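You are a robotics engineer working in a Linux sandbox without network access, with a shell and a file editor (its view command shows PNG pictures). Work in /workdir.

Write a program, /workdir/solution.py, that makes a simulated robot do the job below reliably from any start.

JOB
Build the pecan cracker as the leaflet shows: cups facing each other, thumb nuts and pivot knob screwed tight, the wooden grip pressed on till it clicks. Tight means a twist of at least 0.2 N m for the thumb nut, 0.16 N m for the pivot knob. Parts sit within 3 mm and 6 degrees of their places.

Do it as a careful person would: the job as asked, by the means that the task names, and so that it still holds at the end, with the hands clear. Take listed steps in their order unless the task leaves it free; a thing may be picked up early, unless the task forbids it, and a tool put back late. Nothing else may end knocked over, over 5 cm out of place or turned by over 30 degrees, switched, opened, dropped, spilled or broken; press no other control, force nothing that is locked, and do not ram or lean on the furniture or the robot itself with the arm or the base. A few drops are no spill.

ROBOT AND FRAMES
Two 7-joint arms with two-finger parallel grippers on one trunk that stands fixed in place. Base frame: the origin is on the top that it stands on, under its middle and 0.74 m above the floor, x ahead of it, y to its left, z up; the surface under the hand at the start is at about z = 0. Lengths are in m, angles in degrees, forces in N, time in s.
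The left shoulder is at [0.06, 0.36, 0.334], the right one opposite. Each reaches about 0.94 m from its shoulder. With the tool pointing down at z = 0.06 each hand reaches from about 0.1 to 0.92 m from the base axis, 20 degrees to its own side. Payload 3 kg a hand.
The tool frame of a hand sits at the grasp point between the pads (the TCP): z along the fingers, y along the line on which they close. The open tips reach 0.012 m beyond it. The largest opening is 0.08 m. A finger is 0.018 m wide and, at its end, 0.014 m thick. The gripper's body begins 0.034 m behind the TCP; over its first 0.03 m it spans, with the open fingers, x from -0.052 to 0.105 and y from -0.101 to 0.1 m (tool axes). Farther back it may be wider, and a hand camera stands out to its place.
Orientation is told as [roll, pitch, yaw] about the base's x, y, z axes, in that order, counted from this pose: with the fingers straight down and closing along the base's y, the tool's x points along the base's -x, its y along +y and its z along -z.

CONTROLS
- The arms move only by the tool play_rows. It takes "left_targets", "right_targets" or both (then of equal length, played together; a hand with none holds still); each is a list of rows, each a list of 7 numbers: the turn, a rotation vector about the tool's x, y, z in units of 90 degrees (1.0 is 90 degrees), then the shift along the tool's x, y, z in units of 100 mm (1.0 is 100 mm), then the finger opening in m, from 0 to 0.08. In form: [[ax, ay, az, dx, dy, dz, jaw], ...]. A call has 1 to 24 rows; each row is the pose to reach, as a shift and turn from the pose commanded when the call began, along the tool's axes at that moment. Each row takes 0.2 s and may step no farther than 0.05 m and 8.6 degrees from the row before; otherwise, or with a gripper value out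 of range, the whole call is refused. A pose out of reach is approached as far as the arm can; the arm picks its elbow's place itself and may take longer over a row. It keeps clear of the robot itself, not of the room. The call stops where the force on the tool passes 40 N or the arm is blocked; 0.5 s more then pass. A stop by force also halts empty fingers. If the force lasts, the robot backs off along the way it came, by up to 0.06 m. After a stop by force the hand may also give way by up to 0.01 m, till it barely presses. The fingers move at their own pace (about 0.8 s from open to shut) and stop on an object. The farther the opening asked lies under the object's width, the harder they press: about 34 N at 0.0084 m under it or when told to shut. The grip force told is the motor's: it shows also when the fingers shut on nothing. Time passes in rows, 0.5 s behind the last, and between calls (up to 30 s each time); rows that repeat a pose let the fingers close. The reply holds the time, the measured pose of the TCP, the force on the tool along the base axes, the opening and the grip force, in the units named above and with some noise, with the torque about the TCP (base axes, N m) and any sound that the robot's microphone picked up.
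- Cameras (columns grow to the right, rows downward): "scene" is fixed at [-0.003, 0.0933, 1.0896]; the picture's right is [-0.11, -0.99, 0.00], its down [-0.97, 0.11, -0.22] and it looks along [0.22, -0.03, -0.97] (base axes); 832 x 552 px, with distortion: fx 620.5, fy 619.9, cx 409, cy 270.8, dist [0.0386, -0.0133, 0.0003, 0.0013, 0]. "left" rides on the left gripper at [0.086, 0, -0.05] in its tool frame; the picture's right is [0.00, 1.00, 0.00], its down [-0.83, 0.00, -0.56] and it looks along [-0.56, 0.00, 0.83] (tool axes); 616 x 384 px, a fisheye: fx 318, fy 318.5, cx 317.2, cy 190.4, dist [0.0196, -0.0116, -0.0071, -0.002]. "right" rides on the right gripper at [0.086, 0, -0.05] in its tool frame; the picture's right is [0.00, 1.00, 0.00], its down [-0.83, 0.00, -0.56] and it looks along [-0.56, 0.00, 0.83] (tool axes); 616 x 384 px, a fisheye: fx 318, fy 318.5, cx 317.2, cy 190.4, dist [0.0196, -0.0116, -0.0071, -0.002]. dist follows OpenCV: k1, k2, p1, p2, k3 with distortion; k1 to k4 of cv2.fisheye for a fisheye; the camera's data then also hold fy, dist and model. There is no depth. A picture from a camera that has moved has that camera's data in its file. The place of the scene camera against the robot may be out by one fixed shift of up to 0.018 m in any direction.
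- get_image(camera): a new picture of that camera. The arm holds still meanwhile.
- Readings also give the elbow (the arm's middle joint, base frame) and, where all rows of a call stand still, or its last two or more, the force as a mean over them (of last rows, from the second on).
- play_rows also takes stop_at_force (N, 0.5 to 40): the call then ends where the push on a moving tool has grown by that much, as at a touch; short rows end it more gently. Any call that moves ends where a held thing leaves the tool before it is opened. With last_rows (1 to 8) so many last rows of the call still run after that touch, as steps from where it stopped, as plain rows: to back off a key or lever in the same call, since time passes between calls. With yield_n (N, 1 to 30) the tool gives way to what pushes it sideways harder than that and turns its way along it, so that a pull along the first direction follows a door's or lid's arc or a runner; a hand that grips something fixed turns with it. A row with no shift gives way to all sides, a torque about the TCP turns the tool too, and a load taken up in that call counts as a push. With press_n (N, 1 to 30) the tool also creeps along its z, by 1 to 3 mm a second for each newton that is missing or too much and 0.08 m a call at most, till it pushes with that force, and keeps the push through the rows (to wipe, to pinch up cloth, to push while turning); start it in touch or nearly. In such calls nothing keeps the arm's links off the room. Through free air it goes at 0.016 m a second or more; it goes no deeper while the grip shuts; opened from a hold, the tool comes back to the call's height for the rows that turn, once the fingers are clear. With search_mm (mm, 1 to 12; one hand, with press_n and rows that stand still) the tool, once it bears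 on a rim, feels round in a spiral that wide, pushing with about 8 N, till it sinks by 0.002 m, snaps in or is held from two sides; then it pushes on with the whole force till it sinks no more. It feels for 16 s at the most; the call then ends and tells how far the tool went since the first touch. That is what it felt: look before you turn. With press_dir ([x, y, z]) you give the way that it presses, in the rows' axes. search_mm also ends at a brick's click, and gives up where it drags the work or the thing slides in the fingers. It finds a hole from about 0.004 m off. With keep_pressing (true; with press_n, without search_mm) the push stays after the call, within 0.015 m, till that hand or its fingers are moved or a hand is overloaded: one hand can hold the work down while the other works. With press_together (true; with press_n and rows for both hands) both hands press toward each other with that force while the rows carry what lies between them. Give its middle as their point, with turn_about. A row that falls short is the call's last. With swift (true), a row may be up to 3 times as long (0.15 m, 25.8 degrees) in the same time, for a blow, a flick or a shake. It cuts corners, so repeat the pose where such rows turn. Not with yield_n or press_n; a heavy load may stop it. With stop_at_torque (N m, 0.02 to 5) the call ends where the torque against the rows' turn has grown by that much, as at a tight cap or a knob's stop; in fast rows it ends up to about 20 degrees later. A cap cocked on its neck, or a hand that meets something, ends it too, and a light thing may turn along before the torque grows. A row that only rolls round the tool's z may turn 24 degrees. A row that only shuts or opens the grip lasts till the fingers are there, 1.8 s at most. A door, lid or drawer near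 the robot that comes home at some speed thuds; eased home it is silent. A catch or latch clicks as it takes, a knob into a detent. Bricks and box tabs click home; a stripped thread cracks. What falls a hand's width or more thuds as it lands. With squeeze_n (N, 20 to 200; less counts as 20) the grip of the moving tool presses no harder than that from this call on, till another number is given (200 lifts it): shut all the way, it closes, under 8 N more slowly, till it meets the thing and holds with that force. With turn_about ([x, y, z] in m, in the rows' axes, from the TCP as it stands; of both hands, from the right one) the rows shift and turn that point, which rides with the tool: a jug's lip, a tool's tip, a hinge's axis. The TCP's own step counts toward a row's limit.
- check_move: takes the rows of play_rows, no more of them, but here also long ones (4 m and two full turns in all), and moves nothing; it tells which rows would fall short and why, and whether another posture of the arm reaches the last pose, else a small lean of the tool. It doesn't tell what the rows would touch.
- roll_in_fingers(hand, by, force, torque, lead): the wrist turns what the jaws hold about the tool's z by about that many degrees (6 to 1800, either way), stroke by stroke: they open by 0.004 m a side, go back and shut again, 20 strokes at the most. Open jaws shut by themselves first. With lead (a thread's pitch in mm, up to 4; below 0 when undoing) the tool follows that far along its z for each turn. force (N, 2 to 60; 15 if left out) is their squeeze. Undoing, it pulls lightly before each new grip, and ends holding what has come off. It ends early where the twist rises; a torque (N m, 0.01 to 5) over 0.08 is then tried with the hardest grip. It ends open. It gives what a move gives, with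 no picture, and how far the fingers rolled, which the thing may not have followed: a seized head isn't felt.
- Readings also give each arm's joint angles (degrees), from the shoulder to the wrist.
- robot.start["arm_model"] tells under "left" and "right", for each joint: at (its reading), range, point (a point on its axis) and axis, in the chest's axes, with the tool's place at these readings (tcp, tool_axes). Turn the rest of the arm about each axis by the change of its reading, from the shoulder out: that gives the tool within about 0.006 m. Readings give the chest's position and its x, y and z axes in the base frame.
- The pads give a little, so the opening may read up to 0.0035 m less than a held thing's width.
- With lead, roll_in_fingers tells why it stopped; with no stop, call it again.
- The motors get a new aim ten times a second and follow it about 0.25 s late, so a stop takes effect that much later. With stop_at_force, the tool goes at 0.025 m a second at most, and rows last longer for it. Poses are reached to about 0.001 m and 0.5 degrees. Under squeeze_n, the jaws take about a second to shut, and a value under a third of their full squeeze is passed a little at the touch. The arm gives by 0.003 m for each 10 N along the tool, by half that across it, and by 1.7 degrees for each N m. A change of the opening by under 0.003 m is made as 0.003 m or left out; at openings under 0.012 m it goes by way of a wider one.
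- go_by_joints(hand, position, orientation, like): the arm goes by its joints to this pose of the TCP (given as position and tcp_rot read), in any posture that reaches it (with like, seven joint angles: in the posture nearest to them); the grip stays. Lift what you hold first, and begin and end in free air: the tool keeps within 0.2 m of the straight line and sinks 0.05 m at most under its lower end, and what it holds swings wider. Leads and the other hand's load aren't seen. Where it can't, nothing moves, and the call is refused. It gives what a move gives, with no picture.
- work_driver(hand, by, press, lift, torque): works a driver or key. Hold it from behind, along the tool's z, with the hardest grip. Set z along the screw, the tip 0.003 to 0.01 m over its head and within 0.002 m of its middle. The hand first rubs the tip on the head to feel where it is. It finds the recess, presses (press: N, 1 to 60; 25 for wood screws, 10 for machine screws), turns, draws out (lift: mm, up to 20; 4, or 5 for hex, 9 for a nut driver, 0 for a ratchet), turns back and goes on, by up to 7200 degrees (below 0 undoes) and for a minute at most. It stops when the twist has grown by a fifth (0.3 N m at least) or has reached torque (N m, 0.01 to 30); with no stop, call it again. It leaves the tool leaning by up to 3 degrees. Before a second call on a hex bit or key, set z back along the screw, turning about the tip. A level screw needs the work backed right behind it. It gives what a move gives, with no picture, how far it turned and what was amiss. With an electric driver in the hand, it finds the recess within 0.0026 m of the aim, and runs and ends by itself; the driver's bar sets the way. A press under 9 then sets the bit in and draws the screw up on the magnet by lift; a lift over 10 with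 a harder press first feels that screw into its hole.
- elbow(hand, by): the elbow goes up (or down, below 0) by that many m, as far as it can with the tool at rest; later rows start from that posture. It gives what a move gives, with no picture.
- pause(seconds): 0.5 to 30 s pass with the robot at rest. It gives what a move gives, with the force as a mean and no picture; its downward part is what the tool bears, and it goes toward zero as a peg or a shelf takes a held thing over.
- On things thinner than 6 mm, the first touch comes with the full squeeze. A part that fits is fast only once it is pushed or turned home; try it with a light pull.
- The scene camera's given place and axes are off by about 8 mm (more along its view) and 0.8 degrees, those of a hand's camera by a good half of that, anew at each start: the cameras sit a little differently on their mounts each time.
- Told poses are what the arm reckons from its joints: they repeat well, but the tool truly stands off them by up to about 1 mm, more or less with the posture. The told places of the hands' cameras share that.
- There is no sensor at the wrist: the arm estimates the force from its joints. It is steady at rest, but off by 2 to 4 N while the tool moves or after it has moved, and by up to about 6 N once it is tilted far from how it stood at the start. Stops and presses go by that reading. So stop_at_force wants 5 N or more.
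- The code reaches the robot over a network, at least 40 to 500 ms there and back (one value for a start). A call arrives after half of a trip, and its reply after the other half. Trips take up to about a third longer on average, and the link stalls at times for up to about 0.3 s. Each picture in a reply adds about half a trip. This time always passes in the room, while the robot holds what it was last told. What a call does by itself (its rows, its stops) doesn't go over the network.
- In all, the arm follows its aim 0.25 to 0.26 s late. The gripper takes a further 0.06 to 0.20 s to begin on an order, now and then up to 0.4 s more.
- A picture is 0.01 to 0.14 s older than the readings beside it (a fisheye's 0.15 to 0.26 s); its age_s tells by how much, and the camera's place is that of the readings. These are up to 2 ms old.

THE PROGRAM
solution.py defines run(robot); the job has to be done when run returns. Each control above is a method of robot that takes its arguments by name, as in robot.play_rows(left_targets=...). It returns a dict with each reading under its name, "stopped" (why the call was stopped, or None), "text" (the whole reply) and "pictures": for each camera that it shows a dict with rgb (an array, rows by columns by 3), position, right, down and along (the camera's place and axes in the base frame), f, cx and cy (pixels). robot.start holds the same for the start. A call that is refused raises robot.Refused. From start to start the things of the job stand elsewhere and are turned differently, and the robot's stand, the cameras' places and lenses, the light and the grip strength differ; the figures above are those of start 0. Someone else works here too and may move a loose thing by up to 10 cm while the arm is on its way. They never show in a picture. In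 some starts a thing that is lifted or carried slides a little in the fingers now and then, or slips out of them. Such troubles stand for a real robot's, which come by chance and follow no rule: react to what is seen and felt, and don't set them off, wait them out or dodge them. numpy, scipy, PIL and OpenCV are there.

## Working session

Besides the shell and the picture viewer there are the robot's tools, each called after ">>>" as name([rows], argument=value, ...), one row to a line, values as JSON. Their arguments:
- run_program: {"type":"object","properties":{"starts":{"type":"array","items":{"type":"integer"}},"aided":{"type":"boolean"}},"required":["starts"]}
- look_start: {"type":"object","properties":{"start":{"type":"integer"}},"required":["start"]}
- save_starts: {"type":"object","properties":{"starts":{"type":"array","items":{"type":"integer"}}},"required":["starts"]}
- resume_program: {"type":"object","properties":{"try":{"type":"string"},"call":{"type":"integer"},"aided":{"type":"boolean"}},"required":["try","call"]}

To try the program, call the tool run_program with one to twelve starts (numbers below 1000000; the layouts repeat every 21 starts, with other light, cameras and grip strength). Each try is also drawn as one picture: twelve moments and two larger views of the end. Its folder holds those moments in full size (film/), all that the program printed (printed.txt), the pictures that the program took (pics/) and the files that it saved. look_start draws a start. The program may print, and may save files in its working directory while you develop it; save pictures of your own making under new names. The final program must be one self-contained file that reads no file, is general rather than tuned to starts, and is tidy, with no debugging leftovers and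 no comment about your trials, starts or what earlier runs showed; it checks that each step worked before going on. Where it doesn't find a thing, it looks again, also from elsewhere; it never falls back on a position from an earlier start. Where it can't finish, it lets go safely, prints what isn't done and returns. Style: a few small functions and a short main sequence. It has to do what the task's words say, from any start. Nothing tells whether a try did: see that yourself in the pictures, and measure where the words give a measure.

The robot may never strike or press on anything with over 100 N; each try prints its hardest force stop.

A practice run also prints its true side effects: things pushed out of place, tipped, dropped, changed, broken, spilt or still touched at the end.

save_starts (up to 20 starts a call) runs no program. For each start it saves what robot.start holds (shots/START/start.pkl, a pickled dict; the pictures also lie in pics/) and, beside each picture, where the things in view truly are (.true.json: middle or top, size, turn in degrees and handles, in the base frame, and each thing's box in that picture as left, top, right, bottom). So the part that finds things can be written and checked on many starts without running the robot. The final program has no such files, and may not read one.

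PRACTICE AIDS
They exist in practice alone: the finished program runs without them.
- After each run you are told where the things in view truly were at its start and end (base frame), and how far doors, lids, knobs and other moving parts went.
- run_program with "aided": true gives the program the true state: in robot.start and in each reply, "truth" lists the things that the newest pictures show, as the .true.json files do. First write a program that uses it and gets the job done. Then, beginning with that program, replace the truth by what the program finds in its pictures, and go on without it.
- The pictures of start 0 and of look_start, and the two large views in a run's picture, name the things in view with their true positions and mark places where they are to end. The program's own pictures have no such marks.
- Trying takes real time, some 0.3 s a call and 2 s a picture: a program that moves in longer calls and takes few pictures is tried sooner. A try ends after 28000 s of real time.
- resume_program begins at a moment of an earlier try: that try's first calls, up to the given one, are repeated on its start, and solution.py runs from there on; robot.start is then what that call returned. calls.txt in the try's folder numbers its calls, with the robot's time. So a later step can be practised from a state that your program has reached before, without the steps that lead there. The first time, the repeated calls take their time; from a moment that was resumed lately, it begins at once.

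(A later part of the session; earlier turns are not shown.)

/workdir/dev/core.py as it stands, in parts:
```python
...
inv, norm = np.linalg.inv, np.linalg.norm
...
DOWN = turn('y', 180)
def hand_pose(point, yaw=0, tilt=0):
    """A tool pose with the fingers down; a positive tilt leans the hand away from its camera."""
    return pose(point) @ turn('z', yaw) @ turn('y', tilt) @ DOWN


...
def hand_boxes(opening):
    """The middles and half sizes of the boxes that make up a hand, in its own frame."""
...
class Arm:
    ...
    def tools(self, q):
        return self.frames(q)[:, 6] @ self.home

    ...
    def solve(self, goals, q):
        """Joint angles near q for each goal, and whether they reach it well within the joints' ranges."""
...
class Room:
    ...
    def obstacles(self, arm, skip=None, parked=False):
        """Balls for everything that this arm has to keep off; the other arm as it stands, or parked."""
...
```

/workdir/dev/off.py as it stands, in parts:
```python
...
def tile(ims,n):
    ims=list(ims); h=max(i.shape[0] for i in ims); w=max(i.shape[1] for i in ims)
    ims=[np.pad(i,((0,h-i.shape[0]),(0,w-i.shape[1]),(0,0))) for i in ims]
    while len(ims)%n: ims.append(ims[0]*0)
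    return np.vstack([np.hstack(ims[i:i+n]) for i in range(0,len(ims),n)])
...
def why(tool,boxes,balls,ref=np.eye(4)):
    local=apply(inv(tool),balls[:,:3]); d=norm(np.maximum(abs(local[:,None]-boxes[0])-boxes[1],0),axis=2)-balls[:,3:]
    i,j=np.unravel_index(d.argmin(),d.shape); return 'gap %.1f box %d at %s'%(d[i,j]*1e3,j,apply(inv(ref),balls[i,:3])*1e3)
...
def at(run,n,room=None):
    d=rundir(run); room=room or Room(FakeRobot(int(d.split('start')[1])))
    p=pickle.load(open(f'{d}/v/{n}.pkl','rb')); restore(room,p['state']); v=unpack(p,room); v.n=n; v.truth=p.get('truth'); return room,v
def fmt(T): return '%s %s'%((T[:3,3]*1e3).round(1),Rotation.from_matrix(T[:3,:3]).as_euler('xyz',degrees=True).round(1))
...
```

```bash
cd /workdir && grep -E "^ *83[5-7]\b" runs/028_start4/calls.txt | cut -c1-400; grep -h "^    > 83[56] " runs/028_start4/log.txt | cut -c1-700; grep -c REFUSED runs/028_start*/log.txt; grep -h REFUSED runs/028_start*/log.txt | cut -c1-260 | sed 's/REFUSED [0-9]*//' | sed 's/[0-9.]\+/N/g' | sort | uniq -c
```

```text
835 2239.7 s play_rows
836 2247.2 s go_by_joints
837 2248.6 s go_by_joints
    > 835 2240s r play_rows 4x[-17.   -0.2 -62.7]  @ [458.9  27.   80.4] [-0.1, -15.3, -0.4] w24.5 F [0.4, -2.1, -1.1] T -0.21  
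    > 836 2247s r go_by_joints   @ [468.4  80.   61.4] [-0.8, 17.3, 65.0] w24.5 F [0.8, -1.0, 1.2] T -0.2 [49, 39, -1, 101, -6, 56, -12] stopped (right hand): the force on the tool passed its limit at 40 N (the readings are from after the stop); the commanded pose is now the measured one
runs/028_start0/log.txt:2
runs/028_start10/log.txt:0
runs/028_start13/log.txt:2
runs/028_start16/log.txt:2
runs/028_start18/log.txt:0
runs/028_start20/log.txt:1
runs/028_start4/log.txt:1
runs/028_start5/log.txt:0
      8    go_by_joints it found no way there; nothing moved
```

```bash
cd /workdir/dev && export OPENBLAS_NUM_THREADS=1; cat > t28.py <<'E'
from off import *
room,v=at('028_start4',834); arm=room.arms[1]
rng=np.random.default_rng(0)
def family(T):
    q=rng.uniform(arm.limits[0],arm.limits[1],(1500,7)); G=np.tile(T,(len(q),1,1))
    q,ok=arm.solve(G,q); q,ok=arm.solve(G,q); return q[ok]
A=family(hand_pose((.4589,.027,.0804),-.4,-15.3)); m=np.array([49,39,-1,101,-6,56,-12.])
print(arm.limits,len(A))
for yaw in (59.6,89.6,119.6,149.6,179.6):
    B=family(hand_pose((.46,.12,.0847),yaw,54)); d=B[None]-A[:,None]; t=np.clip(((m-A[:,None])*d).sum(-1)/(d*d).sum(-1),0,1); e=norm(A[:,None]+t[...,None]*d-m,axis=-1)
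    i,j=np.unravel_index(e.argmin(),e.shape); print(yaw,e.min().round(1),t[i,j].round(2),A[i].round(),B[j].round())
    near=abs(A-[60,25,-16,132,-19,14,65]).max(1)<15; e[~near]=999
    i,j=np.unravel_index(e.argmin(),e.shape); print('   ',e.min().round(1),t[i,j].round(2),A[i].round(),B[j].round())
E
python3 t28.py; ls ../runs/028_start4/ ../runs/028_start4/film; grep -h "go_by_joints" ../runs/0*/log.txt | grep "passed its limit\|blocked\|leant" | cut -c1-260
```

```text
[[-164.  -99. -164.    6. -164.  -33. -209.]
 [ 164.   99.  164.  174.  164.  179.  119.]] 852
../runs/028_start4/:
calls.txt
film
film.png
log.txt
pics
printed.txt
solution.py
v

../runs/028_start4/film:
00_0s.png
01_84s.png
02_170s.png
03_343s.png
04_649s.png
05_914s.png
06_1266s.png
07_1566s.png
08_2157s.png
09_2943s.png
10_3263s.png
11_3638s.png
    > 441 765s l go_by_joints   @ [559.1 478.6  84.6] [-0.2, 50.0, -0.3] w25.0 F [2.0, -0.9, 0.0] T -0.23 [-18, 46, 10, 90, -13, 95, -3] the left wrist leant on something, up to 52 N | hardest press of base, trunk or arm so far: 46 N | stopped (left hand): the
    > 198 419s l go_by_joints   @ [457.6 299.2  82.3] [0.0, 44.5, -3.4] w18.0 F [0.8, -0.8, -2.7] T -0.1 [6, 27, 2, 122, 2, 75, 3] the left wrist leant on something, up to 4 N
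    > 836 2247s r go_by_joints   @ [468.4  80.   61.4] [-0.8, 17.3, 65.0] w24.5 F [0.8, -1.0, 1.2] T -0.2 [49, 39, -1, 101, -6, 56, -12] stopped (right hand): the force on the tool passed its limit at 40 N (the readings are from after the stop); the commanded Traceback (most recent call last):
  File "/workdir/dev/t28.py", line 11, in <module>
    i,j=np.unravel_index(e.argmin(),e.shape); print(yaw,e.min().round(1),t[i,j].round(2),A[i].round(),B[j].round())
                         ~~~~~~~~^^
ValueError: attempt to get argmin of an empty sequence
```

```bash
cd /workdir/dev && export OPENBLAS_NUM_THREADS=1; sed -i 's/for yaw in (59.6,89.6,/for yaw in (/' t28.py; python3 t28.py; sed -n '/^    > 82[0-9] /p' ../runs/028_start4/log.txt | cut -c1-200
```

```text
[[-164.  -99. -164.    6. -164.  -33. -209.]
 [ 164.   99.  164.  174.  164.  179.  119.]] 852
119.6 19.3 0.75 [-113.  -26.  159.  132.  -11.   13.   59.] [ 96.  63. -46.  84.  -5.  74. -57.]
    30.7 0.63 [ 71.  27. -24. 133.  -5.  13.  54.] [ 62.  51.   2.  82. -44.  86. -37.]
149.6 26.1 0.5 [104.  42. -52. 128.  53.  23.  14.] [ 25.  53.  46. 103. -91.  88. -37.]
    44.8 0.59 [ 71.  27. -24. 133.  -5.  13.  54.] [ 54.  41.  10. 103. -70.  68. -40.]
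179.6 33.0 0.44 [107.  46. -55. 128.  59.  26.  10.] [   7.   52.   56.  119. -118.   75.  -47.]
    60.2 0.31 [ 47.  24.  -4. 131. -34.  16.  76.] [ 131.   94.  -68.  117.   77.   21. -148.]
    > 822 2221s l go_by_joints   @ [420.3 500.6 420. ] [-0.2, -0.1, 0.1] w7.9 F [2.3, -1.0, 0.4] T 0.28 [-21, -31, 0, 136, 0, 75, -21] 
    > 823 2224s r go_by_joints   @ [458.7  28.2  80.8] [0.0, -15.0, -0.8] w7.9 F [0.5, -1.6, 1.0] T -0.06 [60, 25, -15, 132, -19, 14, 65] 
    > 824 2226s r play_rows 1x[0. 0. 0.]  @ [458.8  28.1  80.7] [0.0, -14.9, -0.8] w43.9 F [0.5, -1.7, 0.9] T -0.06  
    > 827 2228s r play_rows 2x[ 1.5 -1.   7.5] {'stop_at_force': 8} @ [459.8  26.8  73.6] [0.0, -14.9, -0.8] w43.9 F [0.9, -0.6, 1.7] T -0.02  
    > 828 2232s r play_rows 15x[15.3  0.2 55.4] {'stop_at_force': 8} @ [459.3  26.9  16.6] [0.1, -14.9, -0.8] w43.9 F [-0.4, -1.5, 1.6] T -0.06  
```

```bash
cd /workdir/dev && export OPENBLAS_NUM_THREADS=1; cat > t28.py <<'E'
from off import *
room,v=at('028_start4',834); arm=room.arms[1]; ob=room.obstacles(arm)
a=np.array([60,25,-16,132,-19,14,65.]); m=np.array([49,39,-1,101,-6,56,-12.])
for t in (0,.25,.5,.75,1,1.1,1.2,1.4,1.6,1.8,2):
    q=a+(m-a)*t; T=arm.tools(q[None])[0]; print(t,q.round(),fmt(T@DOWN),why(T,hand_boxes(25),ob))
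E
python3 t28.py
```

```text
0 [ 60.  25. -16. 132. -19.  14.  65.] [463.   23.2  81.4] [ -0.  -15.4  -0.9] gap 38.7 box 3 at [341.85   0.42  58.91]
0.25 [ 57.  28. -12. 124. -16.  24.  46.] [475.4  35.9  73.2] [-8.4 -9.9 15.8] gap 37.7 box 3 at [356.45 -16.21  66.29]
0.5 [ 54.  32.  -8. 116. -12.  35.  26.] [480.6  49.2  66.9] [-11.9  -0.8  31.2] gap 31.4 box 6 at [538.21  34.16  48.76]
0.75 [ 52.  36.  -5. 109.  -9.  46.   7.] [479.2  63.3  63.5] [-9.5  9.1 46.7] gap 8.4 box 0 at [580.31  23.12 104.88]
1 [ 49.  39.  -1. 101.  -6.  56. -12.] [472.4  77.7  63.8] [-1.1 16.8 64. ] gap -6.0 box 0 at [575.27  60.04  99.34]
1.1 [ 48.  40.   0.  98.  -5.  60. -20.] [468.6  83.5  65.2] [ 3.7 18.4 71.6] gap -2.9 box 0 at [575.27  60.04  99.34]
1.2 [ 47.  42.   2.  95.  -3.  64. -27.] [464.2  89.2  67.6] [ 9.1 19.  79.5] gap -3.3 box 0 at [566.48  59.76  86.78]
1.4 [ 45.  45.   5.  89.  -1.  73. -43.] [454.3 100.3  75.1] [20.3 16.6 95.2] gap 22.7 box 1 at [575.27  60.04  99.34]
1.6 [ 42.  47.   8.  82.   2.  81. -58.] [444.  110.5  86.8] [ 30.4   9.3 109.4] gap 52.5 box 5 at [592.85  60.59 124.46]
1.8 [ 40.  50.  11.  76.   4.  90. -74.] [434.2 119.1 103. ] [ 37.6  -2.1 121.4] gap 46.8 box 3 at [582.42  60.26 113.04]
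2 [ 38.  53.  14.  70.   7.  98. -89.] [426.  125.2 123.6] [ 41.3 -16.4 131.9] gap 34.4 box 3 at [582.42  60.26 113.04]
```

```bash
cd /workdir; wc -l src/*.py; ls dev; ls runs | tail -12
```

```text
  187 src/a_geometry.py
  128 src/b_parts.py
  266 src/c_vision.py
  222 src/d_arms.py
  224 src/e_room.py
  177 src/f_find.py
  146 src/g_handle.py
  184 src/h_pick.py
  166 src/i_fit.py
   68 src/j_main.py
 1768 total
ba0.py
build.py
cam0.py
core.py
crop.py
e1.py
e2.py
e3.py
e4.py
ed.py
geo.py
lg.sh
lib0.py
map.py
mb.py
mb2.py
mp.py
mp2.py
mp3.py
mp4.py
mr.py
off.py
rel.py
show.py
spy.py
sum.sh
t1.py
t10.py
t11.py
t12.py
t13.py
t14.py
t15.py
t16.py
t17.py
t18.py
t19.py
t2.py
t20.py
t21.py
t22.py
t23.py
t24.py
t25.py
t26.py
t27.py
t28.py
t3.py
t4.py
t5.py
t6.py
t7.py
t8.py
t9.py
tri.py
x1.py
x2.py
x3.py
x4.py
x7.py
x_drop.py
xall.py
027_start2
027_start3
027_start7
027_start8
028_start0
028_start10
028_start13
028_start16
028_start18
028_start20
028_start4
028_start5
```

```bash
cd /workdir; cat src/a_geometry.py src/b_parts.py
```

```text
"""Builds the pecan cracker.

The hand cameras are calibrated on the cracker's base, and the parts are found by fitting their solid models to
the pictures. Each part is then fetched by whichever arm reaches it, fitted in the leaflet's order and checked.
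Models are written in mm; poses are 4 x 4 matrices in m.
"""
import copy
import itertools
from dataclasses import dataclass, field, replace

import cv2
import numpy as np
from scipy.spatial.distance import cdist
from scipy.spatial.transform import Rotation

MM = 1e-3
inv, norm = np.linalg.inv, np.linalg.norm


class Trouble(Exception):
    """A step did not work out; it may be tried again."""


# ---------------------------------------------------------------- geometry

def pose(point=(0, 0, 0), axes=np.eye(3)):
    T = np.eye(4)
    T[:3, :3], T[:3, 3] = axes, point
    return T


def shift(x=0, y=0, z=0):
    return pose(np.array([x, y, z]) * MM)


def turn(axes, degrees):
    return pose(axes=Rotation.from_euler(axes, degrees, degrees=True).as_matrix())


def nudge(v):
    """The pose of a small shift (m) and rotation vector (rad)."""
    return pose(v[:3], Rotation.from_rotvec(v[3:6]).as_matrix())


def apply(T, points):
    return np.asarray(points) @ T[:3, :3].T + T[:3, 3]


def unit(v):
    return v / (norm(v, axis=-1, keepdims=True) + 1e-12)


def angle(T):
    return np.degrees(Rotation.from_matrix(T[:3, :3]).magnitude())


def between(a, b):
    """The angle between unit vectors."""
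    return np.degrees(np.arccos(np.clip((a * b).sum(-1), -1, 1)))


def heading(T):
    return np.degrees(np.arctan2(T[1, 0] - T[0, 1], T[0, 0] + T[1, 1]))


UP = np.array([0, 0, 1.0])
DOWN = turn('y', 180)


def hand_pose(point, yaw=0, tilt=0):
    """A tool pose with the fingers down; a positive tilt leans the hand away from its camera."""
    return pose(point) @ turn('z', yaw) @ turn('y', tilt) @ DOWN


def circle(x, y, d):
    a = np.radians(np.arange(0, 360, 15))
    return np.c_[x + d / 2 * np.cos(a), y + d / 2 * np.sin(a)]


def rectangle(x, y, w, h, r=0):
    corners = np.array([(1, 1), (-1, 1), (-1, -1), (1, -1)])[:, None] * (w / 2 - r, h / 2 - r)
    a = np.radians(np.arange(4)[:, None] * 90 + np.linspace(0, 90, 5 if r else 1))
    return (corners + r * np.stack([np.cos(a), np.sin(a)], -1)).reshape(-1, 2) + (x, y)


def level(outline, z):
    return np.c_[outline, np.full(len(outline), z)] * MM


def box(x, y, w, h, z0, z1, r=0):
    """A solid is a stack of rings of corner points."""
    return np.stack([level(rectangle(x, y, w, h, r), z) for z in (z0, z1)])


def lathe(x, y, *profile):
    return np.stack([level(circle(x, y, d), z) for z, d in profile])


def rod(x, y, d, z0, z1):
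    return lathe(x, y, (z0, d), (z1, d))


def pin(x, y, d, z0, z1, chamfer, tip):
    return lathe(x, y, (z0, d), (z1 - chamfer, d), (z1, tip))


def face_normals(solid):
    """Outward normals by band and side, with the end faces as the first and the last band."""
    sides = unit(np.cross(np.roll(solid[:-1], -1, 1) - solid[:-1], solid[1:] - solid[:-1]))
    ends = [unit(np.cross(ring - ring[0], np.roll(ring, -1, 0) - ring[0]).sum(0)) for ring in solid[[0, -1]]]
    return np.concatenate([-ends[0] + 0 * sides[:1], sides, ends[1] + 0 * sides[:1]])


class Model:
    """Convex solids and the rims of their holes, with points sampled along all edges."""

    def __init__(self, solids, rims=(), spacing=2 * MM):
        self.solids, self.planes = solids, []
        self.corners = np.vstack([solid.reshape(-1, 3) for solid in solids])
        edges = []
        for number, solid in enumerate(solids):
            n = face_normals(solid)
            normals = np.vstack([n[0, :1], n[1:-1].reshape(-1, 3), n[-1, :1]])
            self.planes.append((normals, (solid.reshape(-1, 3) @ normals.T).max(0)))
            edges += [(solid, np.roll(solid, -1, 1), n[:-1], n[1:], number),
                      (solid[:-1], solid[1:], np.roll(n[1:-1], 1, 1), n[1:-1], number)]
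        for rim, normal in rims:
            n = 0 * rim + normal
            edges.append((rim, np.roll(rim, -1, 0), n, n, -1))
        a, b, n1, n2 = (np.concatenate([e[k].reshape(-1, 3) for e in edges]) for k in range(4))
        owner = np.concatenate([np.full(e[0].size // 3, e[4]) for e in edges])
        length = norm(b - a, axis=1)
        count = np.maximum(1, np.round(length / spacing)).astype(int)
        i = np.repeat(np.arange(len(a)), count)
        along = np.concatenate([(np.arange(k) + 0.5) / k for k in count])
        self.points, self.tangents = a[i] + (b - a)[i] * along[:, None], unit(b - a)[i]
        self.n1, self.n2, self.owner, self.length = n1[i], n2[i], owner[i], (length / count)[i]
        self.sharp = ((self.n1 * self.n2).sum(1) < 0.6) | (self.owner < 0)
        self.middle = (self.points.min(0) + self.points.max(0)) / 2
        # Edges on which a solid stands are blurred by shadows and mirror images, so they count less.
        outward = unit(self.n1 + self.n2)
        foot = (np.minimum(self.n1[:, 2], self.n2[:, 2]) < -0.99) & (self.owner >= 0)
        self.trust = np.where(foot, 0.2, 1)
        self.probes = self.points + 0.3 * MM * outward * np.where(foot[:, None], (1, 1, -1), 1)

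    def resting(self, down):
        """Its pose on the table's origin with this direction of its own pointing down."""
        x = unit(np.cross(np.eye(3)[abs(down).argmin()], down))
        T = pose(axes=np.array([x, np.cross(x, down), -down]))
        return pose((*-apply(T, self.middle)[:2], (self.corners @ down).max())) @ T

    def contains(self, points):
        return np.any([(points @ normals.T < offsets).all(1) for normals, offsets in self.planes], 0)

    def hides(self, points, eye, owner=-1):
        """Which of the points lie in a solid, or behind one as seen from the eye."""
        hidden = np.zeros(len(points), bool)
        for number, (normals, offsets) in enumerate(self.planes):
            here, there = points @ normals.T - offsets, eye @ normals.T - offsets
            t = here / (here - there + 1e-12)
            enter = np.where(here > 0, np.where(there < 0, t, 2), 0).max(1)
            leave = np.where((here <= 0) & (there > 0), t, 1).min(1)
            hidden |= (enter < leave) & (owner != number)
        return hidden

    def visible(self, eye):
        """The indices of the points on outlines and sharp edges that the eye sees."""
        front1, front2 = (((eye - self.points) * n).sum(1) > 0 for n in (self.n1, self.n2))
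        i = np.flatnonzero((front1 != front2) | (front1 & self.sharp))
        return i[~self.hides(self.probes[i], eye, self.owner[i])]


def skin(solids, spacing):
    """Points spread over the solids' surfaces."""
    quads = []
    for solid in solids:
        closed = np.concatenate([0 * solid[:1] + solid[0].mean(0), solid, 0 * solid[:1] + solid[-1].mean(0)])
        turned = np.roll(closed, -1, 1)
        quads += list(np.stack([closed[:-1], turned[:-1], closed[1:], turned[1:]], 2).reshape(-1, 4, 3))
    points = []
    for a, b, c, d in quads:
        u, v = (np.linspace(0, 1, 2 + int(max(norm(e), norm(f)) / spacing))
                for e, f in ((b - a, d - c), (c - a, d - b)))
        u, v = u[:, None, None], v[None, :, None]
        points.append(((a + (b - a) * u) * (1 - v) + (c + (d - c) * u) * v).reshape(-1, 3))
    points = np.vstack(points)
    return points[np.unique(np.round(points / (0.7 * spacing)), axis=0, return_index=True)[1]]
# ---------------------------------------------------------------- the kit

ONE_WAY = [np.eye(4)]
TWO_WAYS = [turn('z', a) for a in (0, 180)]
ANY_WAY = [turn('z', a) for a in range(0, 360, 15)]


@dataclass(eq=False)
class Thing:
    name: str
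    model: Model
    colour: str                     # of its first solids, one word each
    turns: list                     # the turns about its z that leave it alike
    seat: np.ndarray = None         # its place on the base
    entry: float = 0                # how far over its seat it meets its guide, mm
    pinch: tuple = None             # x, y, z of the finger tips as it lies, when it is taken to be fitted, mm
    yaws: tuple = (0,)              # the hand's yaws that suit the pinch
    width: float = 0                # between the jaws, mm
    short: float = 1.5              # how far over its seat it may stop when it is put on, mm
    pitch: float = 0                # of its thread, mm
    clicks: bool = False            # whether it is pressed on
    guide: str = None               # the part that it goes on, where that has play
    needs: tuple = ()               # the parts that have to stand right for it
    lying: np.ndarray = field(default_factory=lambda: np.eye(4))    # how it has to lie to be taken and fitted
    pose: np.ndarray = None
    fitted: bool = False

    def lies_on_side(self):
        return self.lying[2, 2] < 0.9

    def middle(self):
        return apply(self.pose, self.model.middle)

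    def down(self):
        return -self.pose[2, :3]

    def righted(self, down):
        """The nearest direction of its own that points down when it lies as it should."""
        return unit(down * (1, 1, 0)) if self.lies_on_side() else 0 * down - UP

    def lean(self, down):
        return between(down, self.righted(down))

    def squared(self):
        """As it lies, but at the origin, and turned square to the axes unless it is round from above."""
        T = self.model.resting(self.down())
        return turn('z', heading(self.pose @ inv(T)) * (self.turns is ANY_WAY and abs(T[2, 2]) > 0.9)) @ T

    def rests(self):
        """How it may lie after a fall: on each of its sides that differ, the right one first."""
        downs = [-UP, UP, (1, 0, 0), (0, 1, 0), (-1, 0, 0), (0, -1, 0)][:{1: 6, 2: 4}.get(len(self.turns), 3)]
        return [self.lying] + [self.model.resting(down) for down in np.array(downs) if self.lean(down) > 1]

    def error(self, T, target):
        """How far one pose is from another, in mm and degrees, leaving out turns that make no difference."""
        off = inv(target) @ T
        distance = norm(apply(off, self.model.middle) - self.model.middle) / MM
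        if self.turns is ANY_WAY:
            return distance, between(off[2, :3], UP)
        return distance, min(angle(off @ other) for other in self.turns)

    def is_near(self, T, target, mm, degrees):
        return all(np.less(self.error(T, target), (mm, degrees)))


def holes(height, d, *places):
    return [(level(circle(x, y, d), z), normal) for x, y in places for z, normal in ((0, -UP), (height, UP))]


def ring(d, height, hole, boss=0):
    return Model([rod(0, 0, d, boss, height)] + [rod(0, 0, 12, 0, boss)] * (boss > 0), holes(height, hole, (0, 0)))


def cup(x0, x1, z):
    return apply(shift(z=z) @ turn('y', 90), rod(0, 0, 17.7, x0, x1))


def base_model():
    solids = [box(0, 0, 300, 160, 0, 19), box(0, 0, 279.6, 139.7, 19, 27), box(18.3, 0, 52.5, 19, 27, 38.6),
              pin(-104.1, 0, 6, 27, 68.5, 1.9, 4.1), rod(110, 42, 12, 27, 57), pin(110, 42, 7.6, 57, 66.8, 1.9, 6),
              box(110, -60, 38.8, 11.7, 27, 47)]
    for s in (-1, 1):
        solids += [box(12.9, s * 24.75, 29.6, 30.1, 27, 57.3), pin(12.9, s * 28, 6, 57.3, 76, 1.9, 4.1),
                   box(-106.2, s * 23.25, 35.2, 4.5, 27, 31.6), box(-54.1, s * 48.6, 35.4, 4.6, 27, 31.6),
                   box(-81.6, s * 37, 2.3, 11.4, 27, 31.6), box(-26.6, s * 37, 2.3, 11.4, 27, 31.6),
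                   box(110 + s * 22.1, -60, 5.4, 11.7, 27, 54.8)]
    return Model(solids, spacing=3 * MM)


def leaflet_model():
    sheet = apply(shift(y=-96) @ turn('x', 55), box(0, 161, 420, 322, -2, 0))
    return Model([sheet], spacing=8 * MM)


def kit():
    """The parts in the leaflet's order."""
    bead = np.stack([level(rectangle(0, 0, 47.5 + 2.6 * np.cos(a), 87.5 + 2.6 * np.cos(a), 4.5), 10 + 1.3 * np.sin(a))
                     for a in np.radians((-60, -20, 20, 60, 90))])
    pan = Model([bead, box(0, 0, 48.4, 88.2, 0, 9, 4)], [(level(rectangle(0, 0, 45.5, 85.5, 2.6), 11.3), UP)])
    anvil = Model([box(0, 0, 40, 40, 0, 32, 3.2), cup(20, 30, 20.6)], holes(32, 7.9, (0, 0)))
    ram = Model([box(0, 0, 89, 17.7, 0, 18), cup(-54.7, -44.5, 9), pin(34.8, 0, 8, 18, 34.2, 3.2, 3.9)])
    keeper = Model([box(0, 0, 30, 80, 0, 8, 3)], holes(8, 7.8, (0, -28), (0, 28)))
    lever = Model([box(0, -86, 15.7, 148, 0, 10), rod(0, 0, 32, 0, 10)]
                  + [pin(0, y, 8, 10, 26, 3.3, 3.8) for y in (-42, -150)], holes(10, 12.8, (0, 0)))
    link = Model([box(0, 0, 75, 20, 0, 8, 5)], holes(8, 9.5, (-27.5, 0), (27.5, 0)))
    grip = Model([lathe(0, 0, (8, 17.6), (15, 23.2), (22, 28), (32.3, 27.6), (39, 18)), rod(0, 0, 17.8, 0, 14)],
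                 holes(0, 9, (0, 0))[:1])
    guard = Model([box(0, 0, 41, 81, 40.5, 42.5), rod(0, 0, 13.7, 42.5, 56.7)]
                  + [box(0, y, 41, 2, 0, 40.5) for y in (-39.5, 39.5)])
    nuts = [Thing('thumb nut', ring(25.6, 14, 6.4, 4), 'brass', ANY_WAY, seat, entry, (0, 0, 3), (0,), 26, entry - 0.7, 1)
            for seat, entry in ((shift(-104.1, 0, 59), 9.5), (shift(12.9, 28, 65.7), 10.3),
                                (shift(12.9, -28, 65.7), 10.3))]
    return [
        Thing('shell pan', pan, 'steel', TWO_WAYS, shift(-54.1, 0, 27), 5, (0, 18, 6.5), (90,), 50),
        Thing('anvil', anvil, 'red brass', ONE_WAY, shift(-104.1, 0, 27), 41.5, (0, 0, 14), (0, 180), 40),
        Thing('ram', ram, 'steel brass', ONE_WAY, shift(20.2, 0, 38.6), 19, (20, 0, 4), (0, 180), 18),
        Thing('keeper plate', keeper, 'black', TWO_WAYS, shift(12.9, 0, 57.7), 19, (0, 0, 2), (90,), 30),
        *nuts,
        Thing('spacer', ring(28, 20, 12.9), 'white', ANY_WAY, shift(110, 42, 27), 40, (0, 0, 9), (0,), 28),
        Thing('lever', lever, 'red', ONE_WAY, shift(110, 42, 47), 20, (0, -66, 2), (90, -90), 16),
        Thing('pivot knob', ring(33.6, 15, 8.5, 4), 'black', ANY_WAY, shift(110, 42, 57), 9.8, (0, 0, 3), (0,), 34,
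              9.1, 1.25),
        Thing('toggle link', link, 'steel', TWO_WAYS, shift(82.5, 0, 57), 16, (0, 0, 2), (0,), 20,
              needs=('ram', 'lever')),
        Thing('grip', grip, 'brown', ANY_WAY, shift(110, -108, 57), 18, (4, 0, 3), (0,), 28, 10, clicks=True,
              guide='lever', needs=('lever',), lying=shift(z=14) @ turn('y', 90) @ shift(z=-20)),
        Thing('shell guard', guard, 'orange', TWO_WAYS, shift(-54.1, 0, 31), 8, (0, 0, 45), (0, 45, 90, 135), 14, 5,
              guide='shell pan', needs=('ram',))]
```

```bash
cd /workdir; cat src/c_vision.py
```

```text
# ---------------------------------------------------------------- seeing

COLOURS = {'steel': ((-0.17, 0.27, 0.1), (0.08, 0.11, 0.45)), 'white': ((-0.13, 0.2, 0.3), (0.08, 0.1, 0.4)),
           'black': ((-0.17, 0.3, -0.9), (0.1, 0.14, 0.4)), 'brown': ((0.19, 0.14, -0.75), (0.14, 0.13, 0.45)),
           'red': ((0.8, 0.21, -0.7), (0.3, 0.2, 0.5)), 'orange': ((0.37, -0.35, -0.1), (0.16, 0.22, 0.5)),
           'brass': ((0.06, -0.7, -0.15), (0.14, 0.28, 0.6)), 'green': ((-0.55, 0.13, -0.4), (0.2, 0.2, 0.7))}
CORNERS = np.array(list(itertools.product((-1, 1), repeat=3)))
CELL = 2 * MM
TABLE = CELL * np.stack(np.meshgrid(np.arange(-60, 392), np.arange(-344, 344)), -1)


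def edge_field(image):
    """Per pixel the gradient's doubled angle as a vector, of length near 1 on a clear edge."""
    gx, gy = (cv2.Sobel(image, -1, *order, scale=1 / 8) for order in ((1, 0), (0, 1)))
    xx, yy, xy = (cv2.transform(g, np.ones((1, 3))) for g in (gx * gx, gy * gy, gx * gy))
    return np.dstack([xx - yy, 2 * xy]) / (xx + yy + 30)[..., None]


def doubled(normals):
    return np.c_[normals[:, 0] ** 2 - normals[:, 1] ** 2, 2 * normals[:, 0] * normals[:, 1]]


def sample(image, at):
    if not at.size:
        return np.zeros((*at.shape[:-1], 1))
    flat = at.reshape(len(at), -1, 2).astype(np.float32)
    values = cv2.remap(image, flat, None, cv2.INTER_LINEAR, borderMode=cv2.BORDER_REPLICATE)
    return values.reshape(*at.shape[:-1], -1)


def tones(image):
    """Per pixel how much redder, bluer and brighter it is than the wooden table, on a log scale."""
    r, g, b = np.log(image + 4).transpose(2, 0, 1)
    tone = np.dstack([r - g, b - g, g])
    wood = (abs(r - g - 0.18) < 0.11) & (abs(b - g + 0.25) < 0.17) & (g > 4)
    return tone - np.median(tone[wood if wood.any() else ~wood], 0)


def likeness(tone, colour):
    middle, spread = np.float32(COLOURS[colour])
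    return np.exp(-0.5 * (((tone - middle) / spread) ** 2).sum(-1) ** 2 / 4)


class View:
    """A picture from a hand camera."""

    def __init__(self, picture, arm):
        self.lens, self.arm, self.tool = picture, arm, arm.tool
        axes = np.c_[picture['right'], picture['down'], picture['along']]
        self.told = pose(picture['position'], Rotation.from_matrix(axes).as_matrix())
        self.image = cv2.GaussianBlur(picture['rgb'].astype(np.float32), (0, 0), 0.6)
        self.edges, self.tones = edge_field(self.image), tones(self.image)
        self.load = [(arm.load, arm.tool @ arm.held)] if arm.load else []
        lens = cv2.circle(np.zeros(self.image.shape[:2], np.float32), (int(picture['cx']), int(picture['cy'])),
                          int(picture['f']), 1, -1)
        self.clear = np.pad(lens[4:-4, 4:-4], 4)
        for middle, half in zip(*np.array(hand_boxes(arm.width))[:, -6:]):
            corners = self.pixels(apply(self.tool, middle + (half + MM) * CORNERS))
            cv2.fillConvexPoly(self.clear, cv2.convexHull(corners.astype(np.int32)), 0)

    @property
    def camera(self):
        return self.told @ self.arm.mount

    def project(self, local):
        """The pixels of points that are given in the camera's frame."""
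        lens, r = self.lens, np.hypot(local[..., 0], local[..., 1]) + 1e-9
        t = np.minimum(np.arctan2(r, local[..., 2]), 1.3)
        scale = t * np.polyval([*lens['dist'][::-1], 1], t * t) / r
        return local[..., :2] * scale[..., None] * (lens['f'], lens['fy']) + (lens['cx'], lens['cy'])

    def pixels(self, points):
        return self.project(apply(inv(self.camera), points))

    def shows(self, points, thing=None, others=()):
        """Which of the thing's points are in the picture, with no finger and no other thing before them."""
        free = sample(self.clear, self.pixels(points))[:, 0] > 0.5
        for other, T in self.load + [(other, other.pose) for other in others]:
            if other is not thing and free.any():
                free[free] = ~other.model.hides(apply(inv(T), points[free]), apply(inv(T), self.camera[:3, 3]))
        return free

    def stencil(self, colour):
        """The same view with nothing but the patches of one colour in it."""
        view = copy.copy(self)
        patches = likeness(cv2.GaussianBlur(self.tones, (0, 0), 1), colour) > 0.2
        view.image = cv2.GaussianBlur(np.dstack([patches] * 3) * np.float32(100), (0, 0), 1)
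        view.edges = edge_field(view.image)
        return view


class Outline:
    """The edges of a thing as they should appear in a view; place(x) is its pose in the camera's frame."""

    def __init__(self, view, thing, place, x, others):
        model, C = thing.model, place(x)
        i = model.visible(inv(C)[:3, 3])
        i = i[view.shows(apply(view.camera @ C, model.probes[i]), thing, others)]
        self.view, self.at = view, view.project(apply(C, model.points[i]))
        along = view.project(apply(C, model.points[i] + model.tangents[i] * model.length[i, None])) - self.at
        self.normals = unit(along)[:, ::-1] * (1, -1)
        self.weights = np.minimum(norm(along, axis=1), 6) * model.trust[i]
        self.slopes = np.stack([view.project(apply(place(x + step), model.points[i])) - self.at
                                for step in 1e-6 * np.eye(len(x))], -1) / 1e-6

    def scores(self, changes, blur=0):
        """How many pixels of edge would be borne out after each of the changes to x."""
        edges = cv2.GaussianBlur(self.view.edges, (0, 0), blur) if blur > 0.5 else self.view.edges
        at = self.at + (changes @ self.slopes.reshape(-1, changes.shape[1]).T).reshape(len(changes), -1, 2)
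        return sample(edges, at).reshape(len(changes), -1) @ (doubled(self.normals) * self.weights[:, None]).ravel()

    def offsets(self, reach):
        """How far along their normals the nearest edges in the picture lie, and how clear these are."""
        steps, tangents = np.arange(-reach - 1, reach + 1.1, 0.5), self.normals[:, ::-1] * (1, -1)
        across = self.at[:, None] + self.normals[:, None] * steps[:, None]
        profile = sum(sample(self.view.image, across + k * tangents[:, None]) for k in (-1, 0, 1)) / 3
        rise = norm(profile[:, 2:] - profile[:, :-2], axis=-1)
        before, here, after, steps = rise[:, :-2], rise[:, 1:-1], rise[:, 2:], steps[2:-2]
        merit = ((here >= before) & (here > after)) * np.minimum(here, 25) * np.exp(-(steps / reach) ** 2)
        best = np.arange(len(merit)), merit.argmax(1)
        a, b, c = before[best], here[best], after[best]
        return (steps[best[1]] + 0.25 * np.clip((a - c) / (a - 2 * b + c - 1e-9), -1, 1),
                np.clip((b - 2.5) / 8, 0, 1) * (merit[best] > 0))


def scatter_search(outlines, spread):
    """The change that fits best among random ones of this spread, narrowed down in rounds."""
    random, best = np.random.default_rng(0), np.zeros((1, len(spread)))
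    pixels = np.median(np.concatenate([norm(o.slopes * spread, axis=(1, 2)) for o in outlines]))
    for scale, count in ((1, 2000), (0.3, 40), (0.1, 30)):
        changes = (best[:, None] + scale * spread * random.normal(size=(len(best), count, len(spread))))
        changes = np.vstack([best, *changes])
        scores = sum(o.scores(changes, 0.12 * scale * pixels) for o in outlines)
        best = changes[np.argsort(-scores * (1 - 0.01 * ((changes / spread) ** 2).sum(1)))[:20]]
    return best[0]


def align(thing, views, place, spread, others=(), reaches=(3, 3, 2, 2), search=True):
    """Fits x so that place(view, x) puts the thing's edges on those of the views.

    Returns x, which is taken to be within about the spread, and the share of the edges that are borne out.
    """
    def outlines():
        found = [Outline(view, thing, lambda y: place(view, y), x, others) for view in views]
        return [o for o in found if len(o.at)]

    x = np.zeros(len(spread))
    seen = outlines()
    if search and seen:
        x = scatter_search(seen, spread)
    for reach in reaches:
        seen = outlines()
        if not seen:
            return x, 0
        J = np.vstack([(o.slopes * o.normals[..., None]).sum(1) for o in seen])
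        offsets, clear = np.hstack([o.offsets(reach) for o in seen])
        weights, change = 0.15 * clear * np.concatenate([o.weights for o in seen]), 0 * x
        for softness in (0.6, 0.4, 0.3, 0.25, 0.25):
            w = weights / (1 + ((J @ change - offsets) / (softness * reach)) ** 2) ** 2
            change = np.linalg.solve(J.T @ (J * w[:, None]) + np.diag(spread ** -2), J.T @ (w * offsets) - x / spread ** 2)
        x = x + change
    return x, sum(o.scores(change[None])[0] for o in seen) / (sum(o.weights.sum() for o in seen) + 20)


def spread_of(mm, degrees):
    return np.r_[np.ones(3) * mm * MM, np.radians(np.ones(3) * degrees)] + 1e-7


def fit(thing, T, views, mm, degrees, others=(), frame=None):
    """The thing's pose near T and its support; it may be off by mm along and degrees about the frame's axes."""
    frame = pose(apply(T, thing.model.middle)) if frame is None else frame
    rest = inv(frame) @ T
    if thing.turns is ANY_WAY:
        degrees = np.multiply(degrees, abs(rest[:3, 2]) < 0.9)
    x, support = align(thing, views, lambda view, x: inv(view.camera) @ frame @ nudge(x) @ rest,
                       spread_of(mm, degrees), others)
    return frame @ nudge(x) @ rest, support


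def patch(point, reach):
    """The cells of the table within so many m of a point."""
    (i, j), k = np.clip(np.int32((point[:2] - TABLE[0, 0]) / CELL / 4), 0, (112, 171)), int(reach / CELL / 4)
    return TABLE[4 * max(j - k, 0):4 * (j + k), 4 * max(i - k, 0):4 * (i + k)]


def mosaic(views, cells, z):
    """The edge field and the tones over the cells at height z, as a blend of the views."""
    coarse = cv2.resize(cells, None, fx=0.25, fy=0.25)
    points, total, weights = np.dstack([coarse, np.full(coarse.shape[:2], z)]), 0, 1e-3
    for view in views:
        at = cv2.resize(np.float32(view.pixels(points)), None, fx=4, fy=4)
        weight = cv2.resize(np.float32(unit(points - view.camera[:3, 3])[..., 2] ** 6), None, fx=4, fy=4)
        weight = sample(view.clear, at) * weight[..., None]
        total = total + weight * np.dstack([edge_field(sample(view.image, at)), sample(view.tones, at)])
        weights = weights + weight
    return total / weights


def top_outline(thing, lying):
    """The height of the thing's main outline from above, with its points, directions and outward normals."""
    model = thing.model
    i = model.visible(apply(inv(lying), 10 * UP))
    z = apply(lying, model.points[i])[:, 2]
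    height = max(z[z < z.min() + 0.06], key=lambda h: model.length[i][abs(z - h) < 2 * MM].sum())
    i = i[abs(z - height) < 8 * MM]
    flat = [v @ lying[:2, :3].T for v in (model.tangents[i], model.n1[i] + model.n2[i])]
    return height, apply(lying, model.points[i])[:, :2], unit(flat[0]), unit(flat[1])


def proposals(thing, lying, views, count, cells=TABLE):
    """The likeliest poses of a thing that lies so, by its outline and its colour."""
    height, points, tangents, outward = top_outline(thing, lying)
    layers = mosaic(views, cells, height)
    layers = np.dstack([layers[..., :2], likeness(layers[..., 2:], thing.colour.split()[0])])
    middle = (points.min(0) + points.max(0)) / 2
    reach = int(norm(points - middle, axis=1).max() / CELL) + 4
    layers = cv2.GaussianBlur(np.pad(layers, ((reach, reach), (reach, reach), (0, 0))), (0, 0), 0.3 + reach / 60)
    period = 360 / len(thing.turns) if abs(lying[2, 2]) > 0.9 else 360
    found = []
    for yaw in np.arange(0, period, max(140 / reach, 3)):
        R, template = turn('z', yaw)[:2, :2], np.zeros((2 * reach + 1, 2 * reach + 1, 3), np.float32)
        for offset, values in ((0, np.c_[-doubled(tangents @ R.T), 0 * points[:, 0]]), (-3, UP / 2), (4, -UP / 2)):
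            x, y = np.rint((points - middle + offset * MM * outward) @ R.T / CELL).astype(int).T + reach
            np.add.at(template, (y, x), values)
        scores = cv2.matchTemplate(layers, template, cv2.TM_CCORR)
        for _ in range(count):
            _, score, _, (x, y) = cv2.minMaxLoc(scores)
            cv2.circle(scores, (x, y), 8, 0, -1)
            found.append((score, pose((*cells[y, x] - R @ middle, 0)) @ turn('z', yaw) @ lying))
    best = []
    for _, T in sorted(found, key=lambda item: -item[0]):
        if len(best) < count and not any(thing.is_near(T, other, 20, 25) for other in best):
            best.append(T)
    return best


def nearest(views, thing, T, count=3):
    """The views that show the most of a thing at this pose."""
    points = apply(T, thing.model.points[::5])
    merit = [view.shows(points, thing).mean() ** 2 / norm(view.camera[:3, 3] - points.mean(0)) for view in views]
    return [views[i] for i in np.argsort(merit)[::-1][:count] if merit[i] > 0]


def hue_match(thing, T, views, others=()):
    """How well the colours just inside the thing's edges are its own, from 0 to 1."""
    model, colours = thing.model, thing.colour.split()
    shares = {}
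    for view in views:
        i = model.visible(apply(inv(T), view.camera[:3, 3]))
        i = i[view.shows(apply(T, model.probes[i]), thing, others)]
        for solid, colour in enumerate(colours):
            k = i[model.owner[i] == solid]
            if len(k) > 5:
                inside = apply(T, model.points[k] - 2.5 * MM * unit(model.n1[k] + model.n2[k]))
                share = likeness(sample(view.tones, view.pixels(inside)), colour).mean()
                shares[solid] = max(shares.get(solid, 0), min(1, 2.5 * share))
    return np.mean(list(shares.values()) or 0)


def support_of(thing, T, views, others=()):
    """The share of the thing's edges that the views bear out."""
    return align(thing, views, lambda view, x: inv(view.camera) @ nudge(x) @ T, spread_of(0.1, 0), others, (2,), False)[1]


def merit_of(thing, T, views, others=()):
    return support_of(thing, T, views, others) * (0.4 + 0.6 * hue_match(thing, T, views, others))
```

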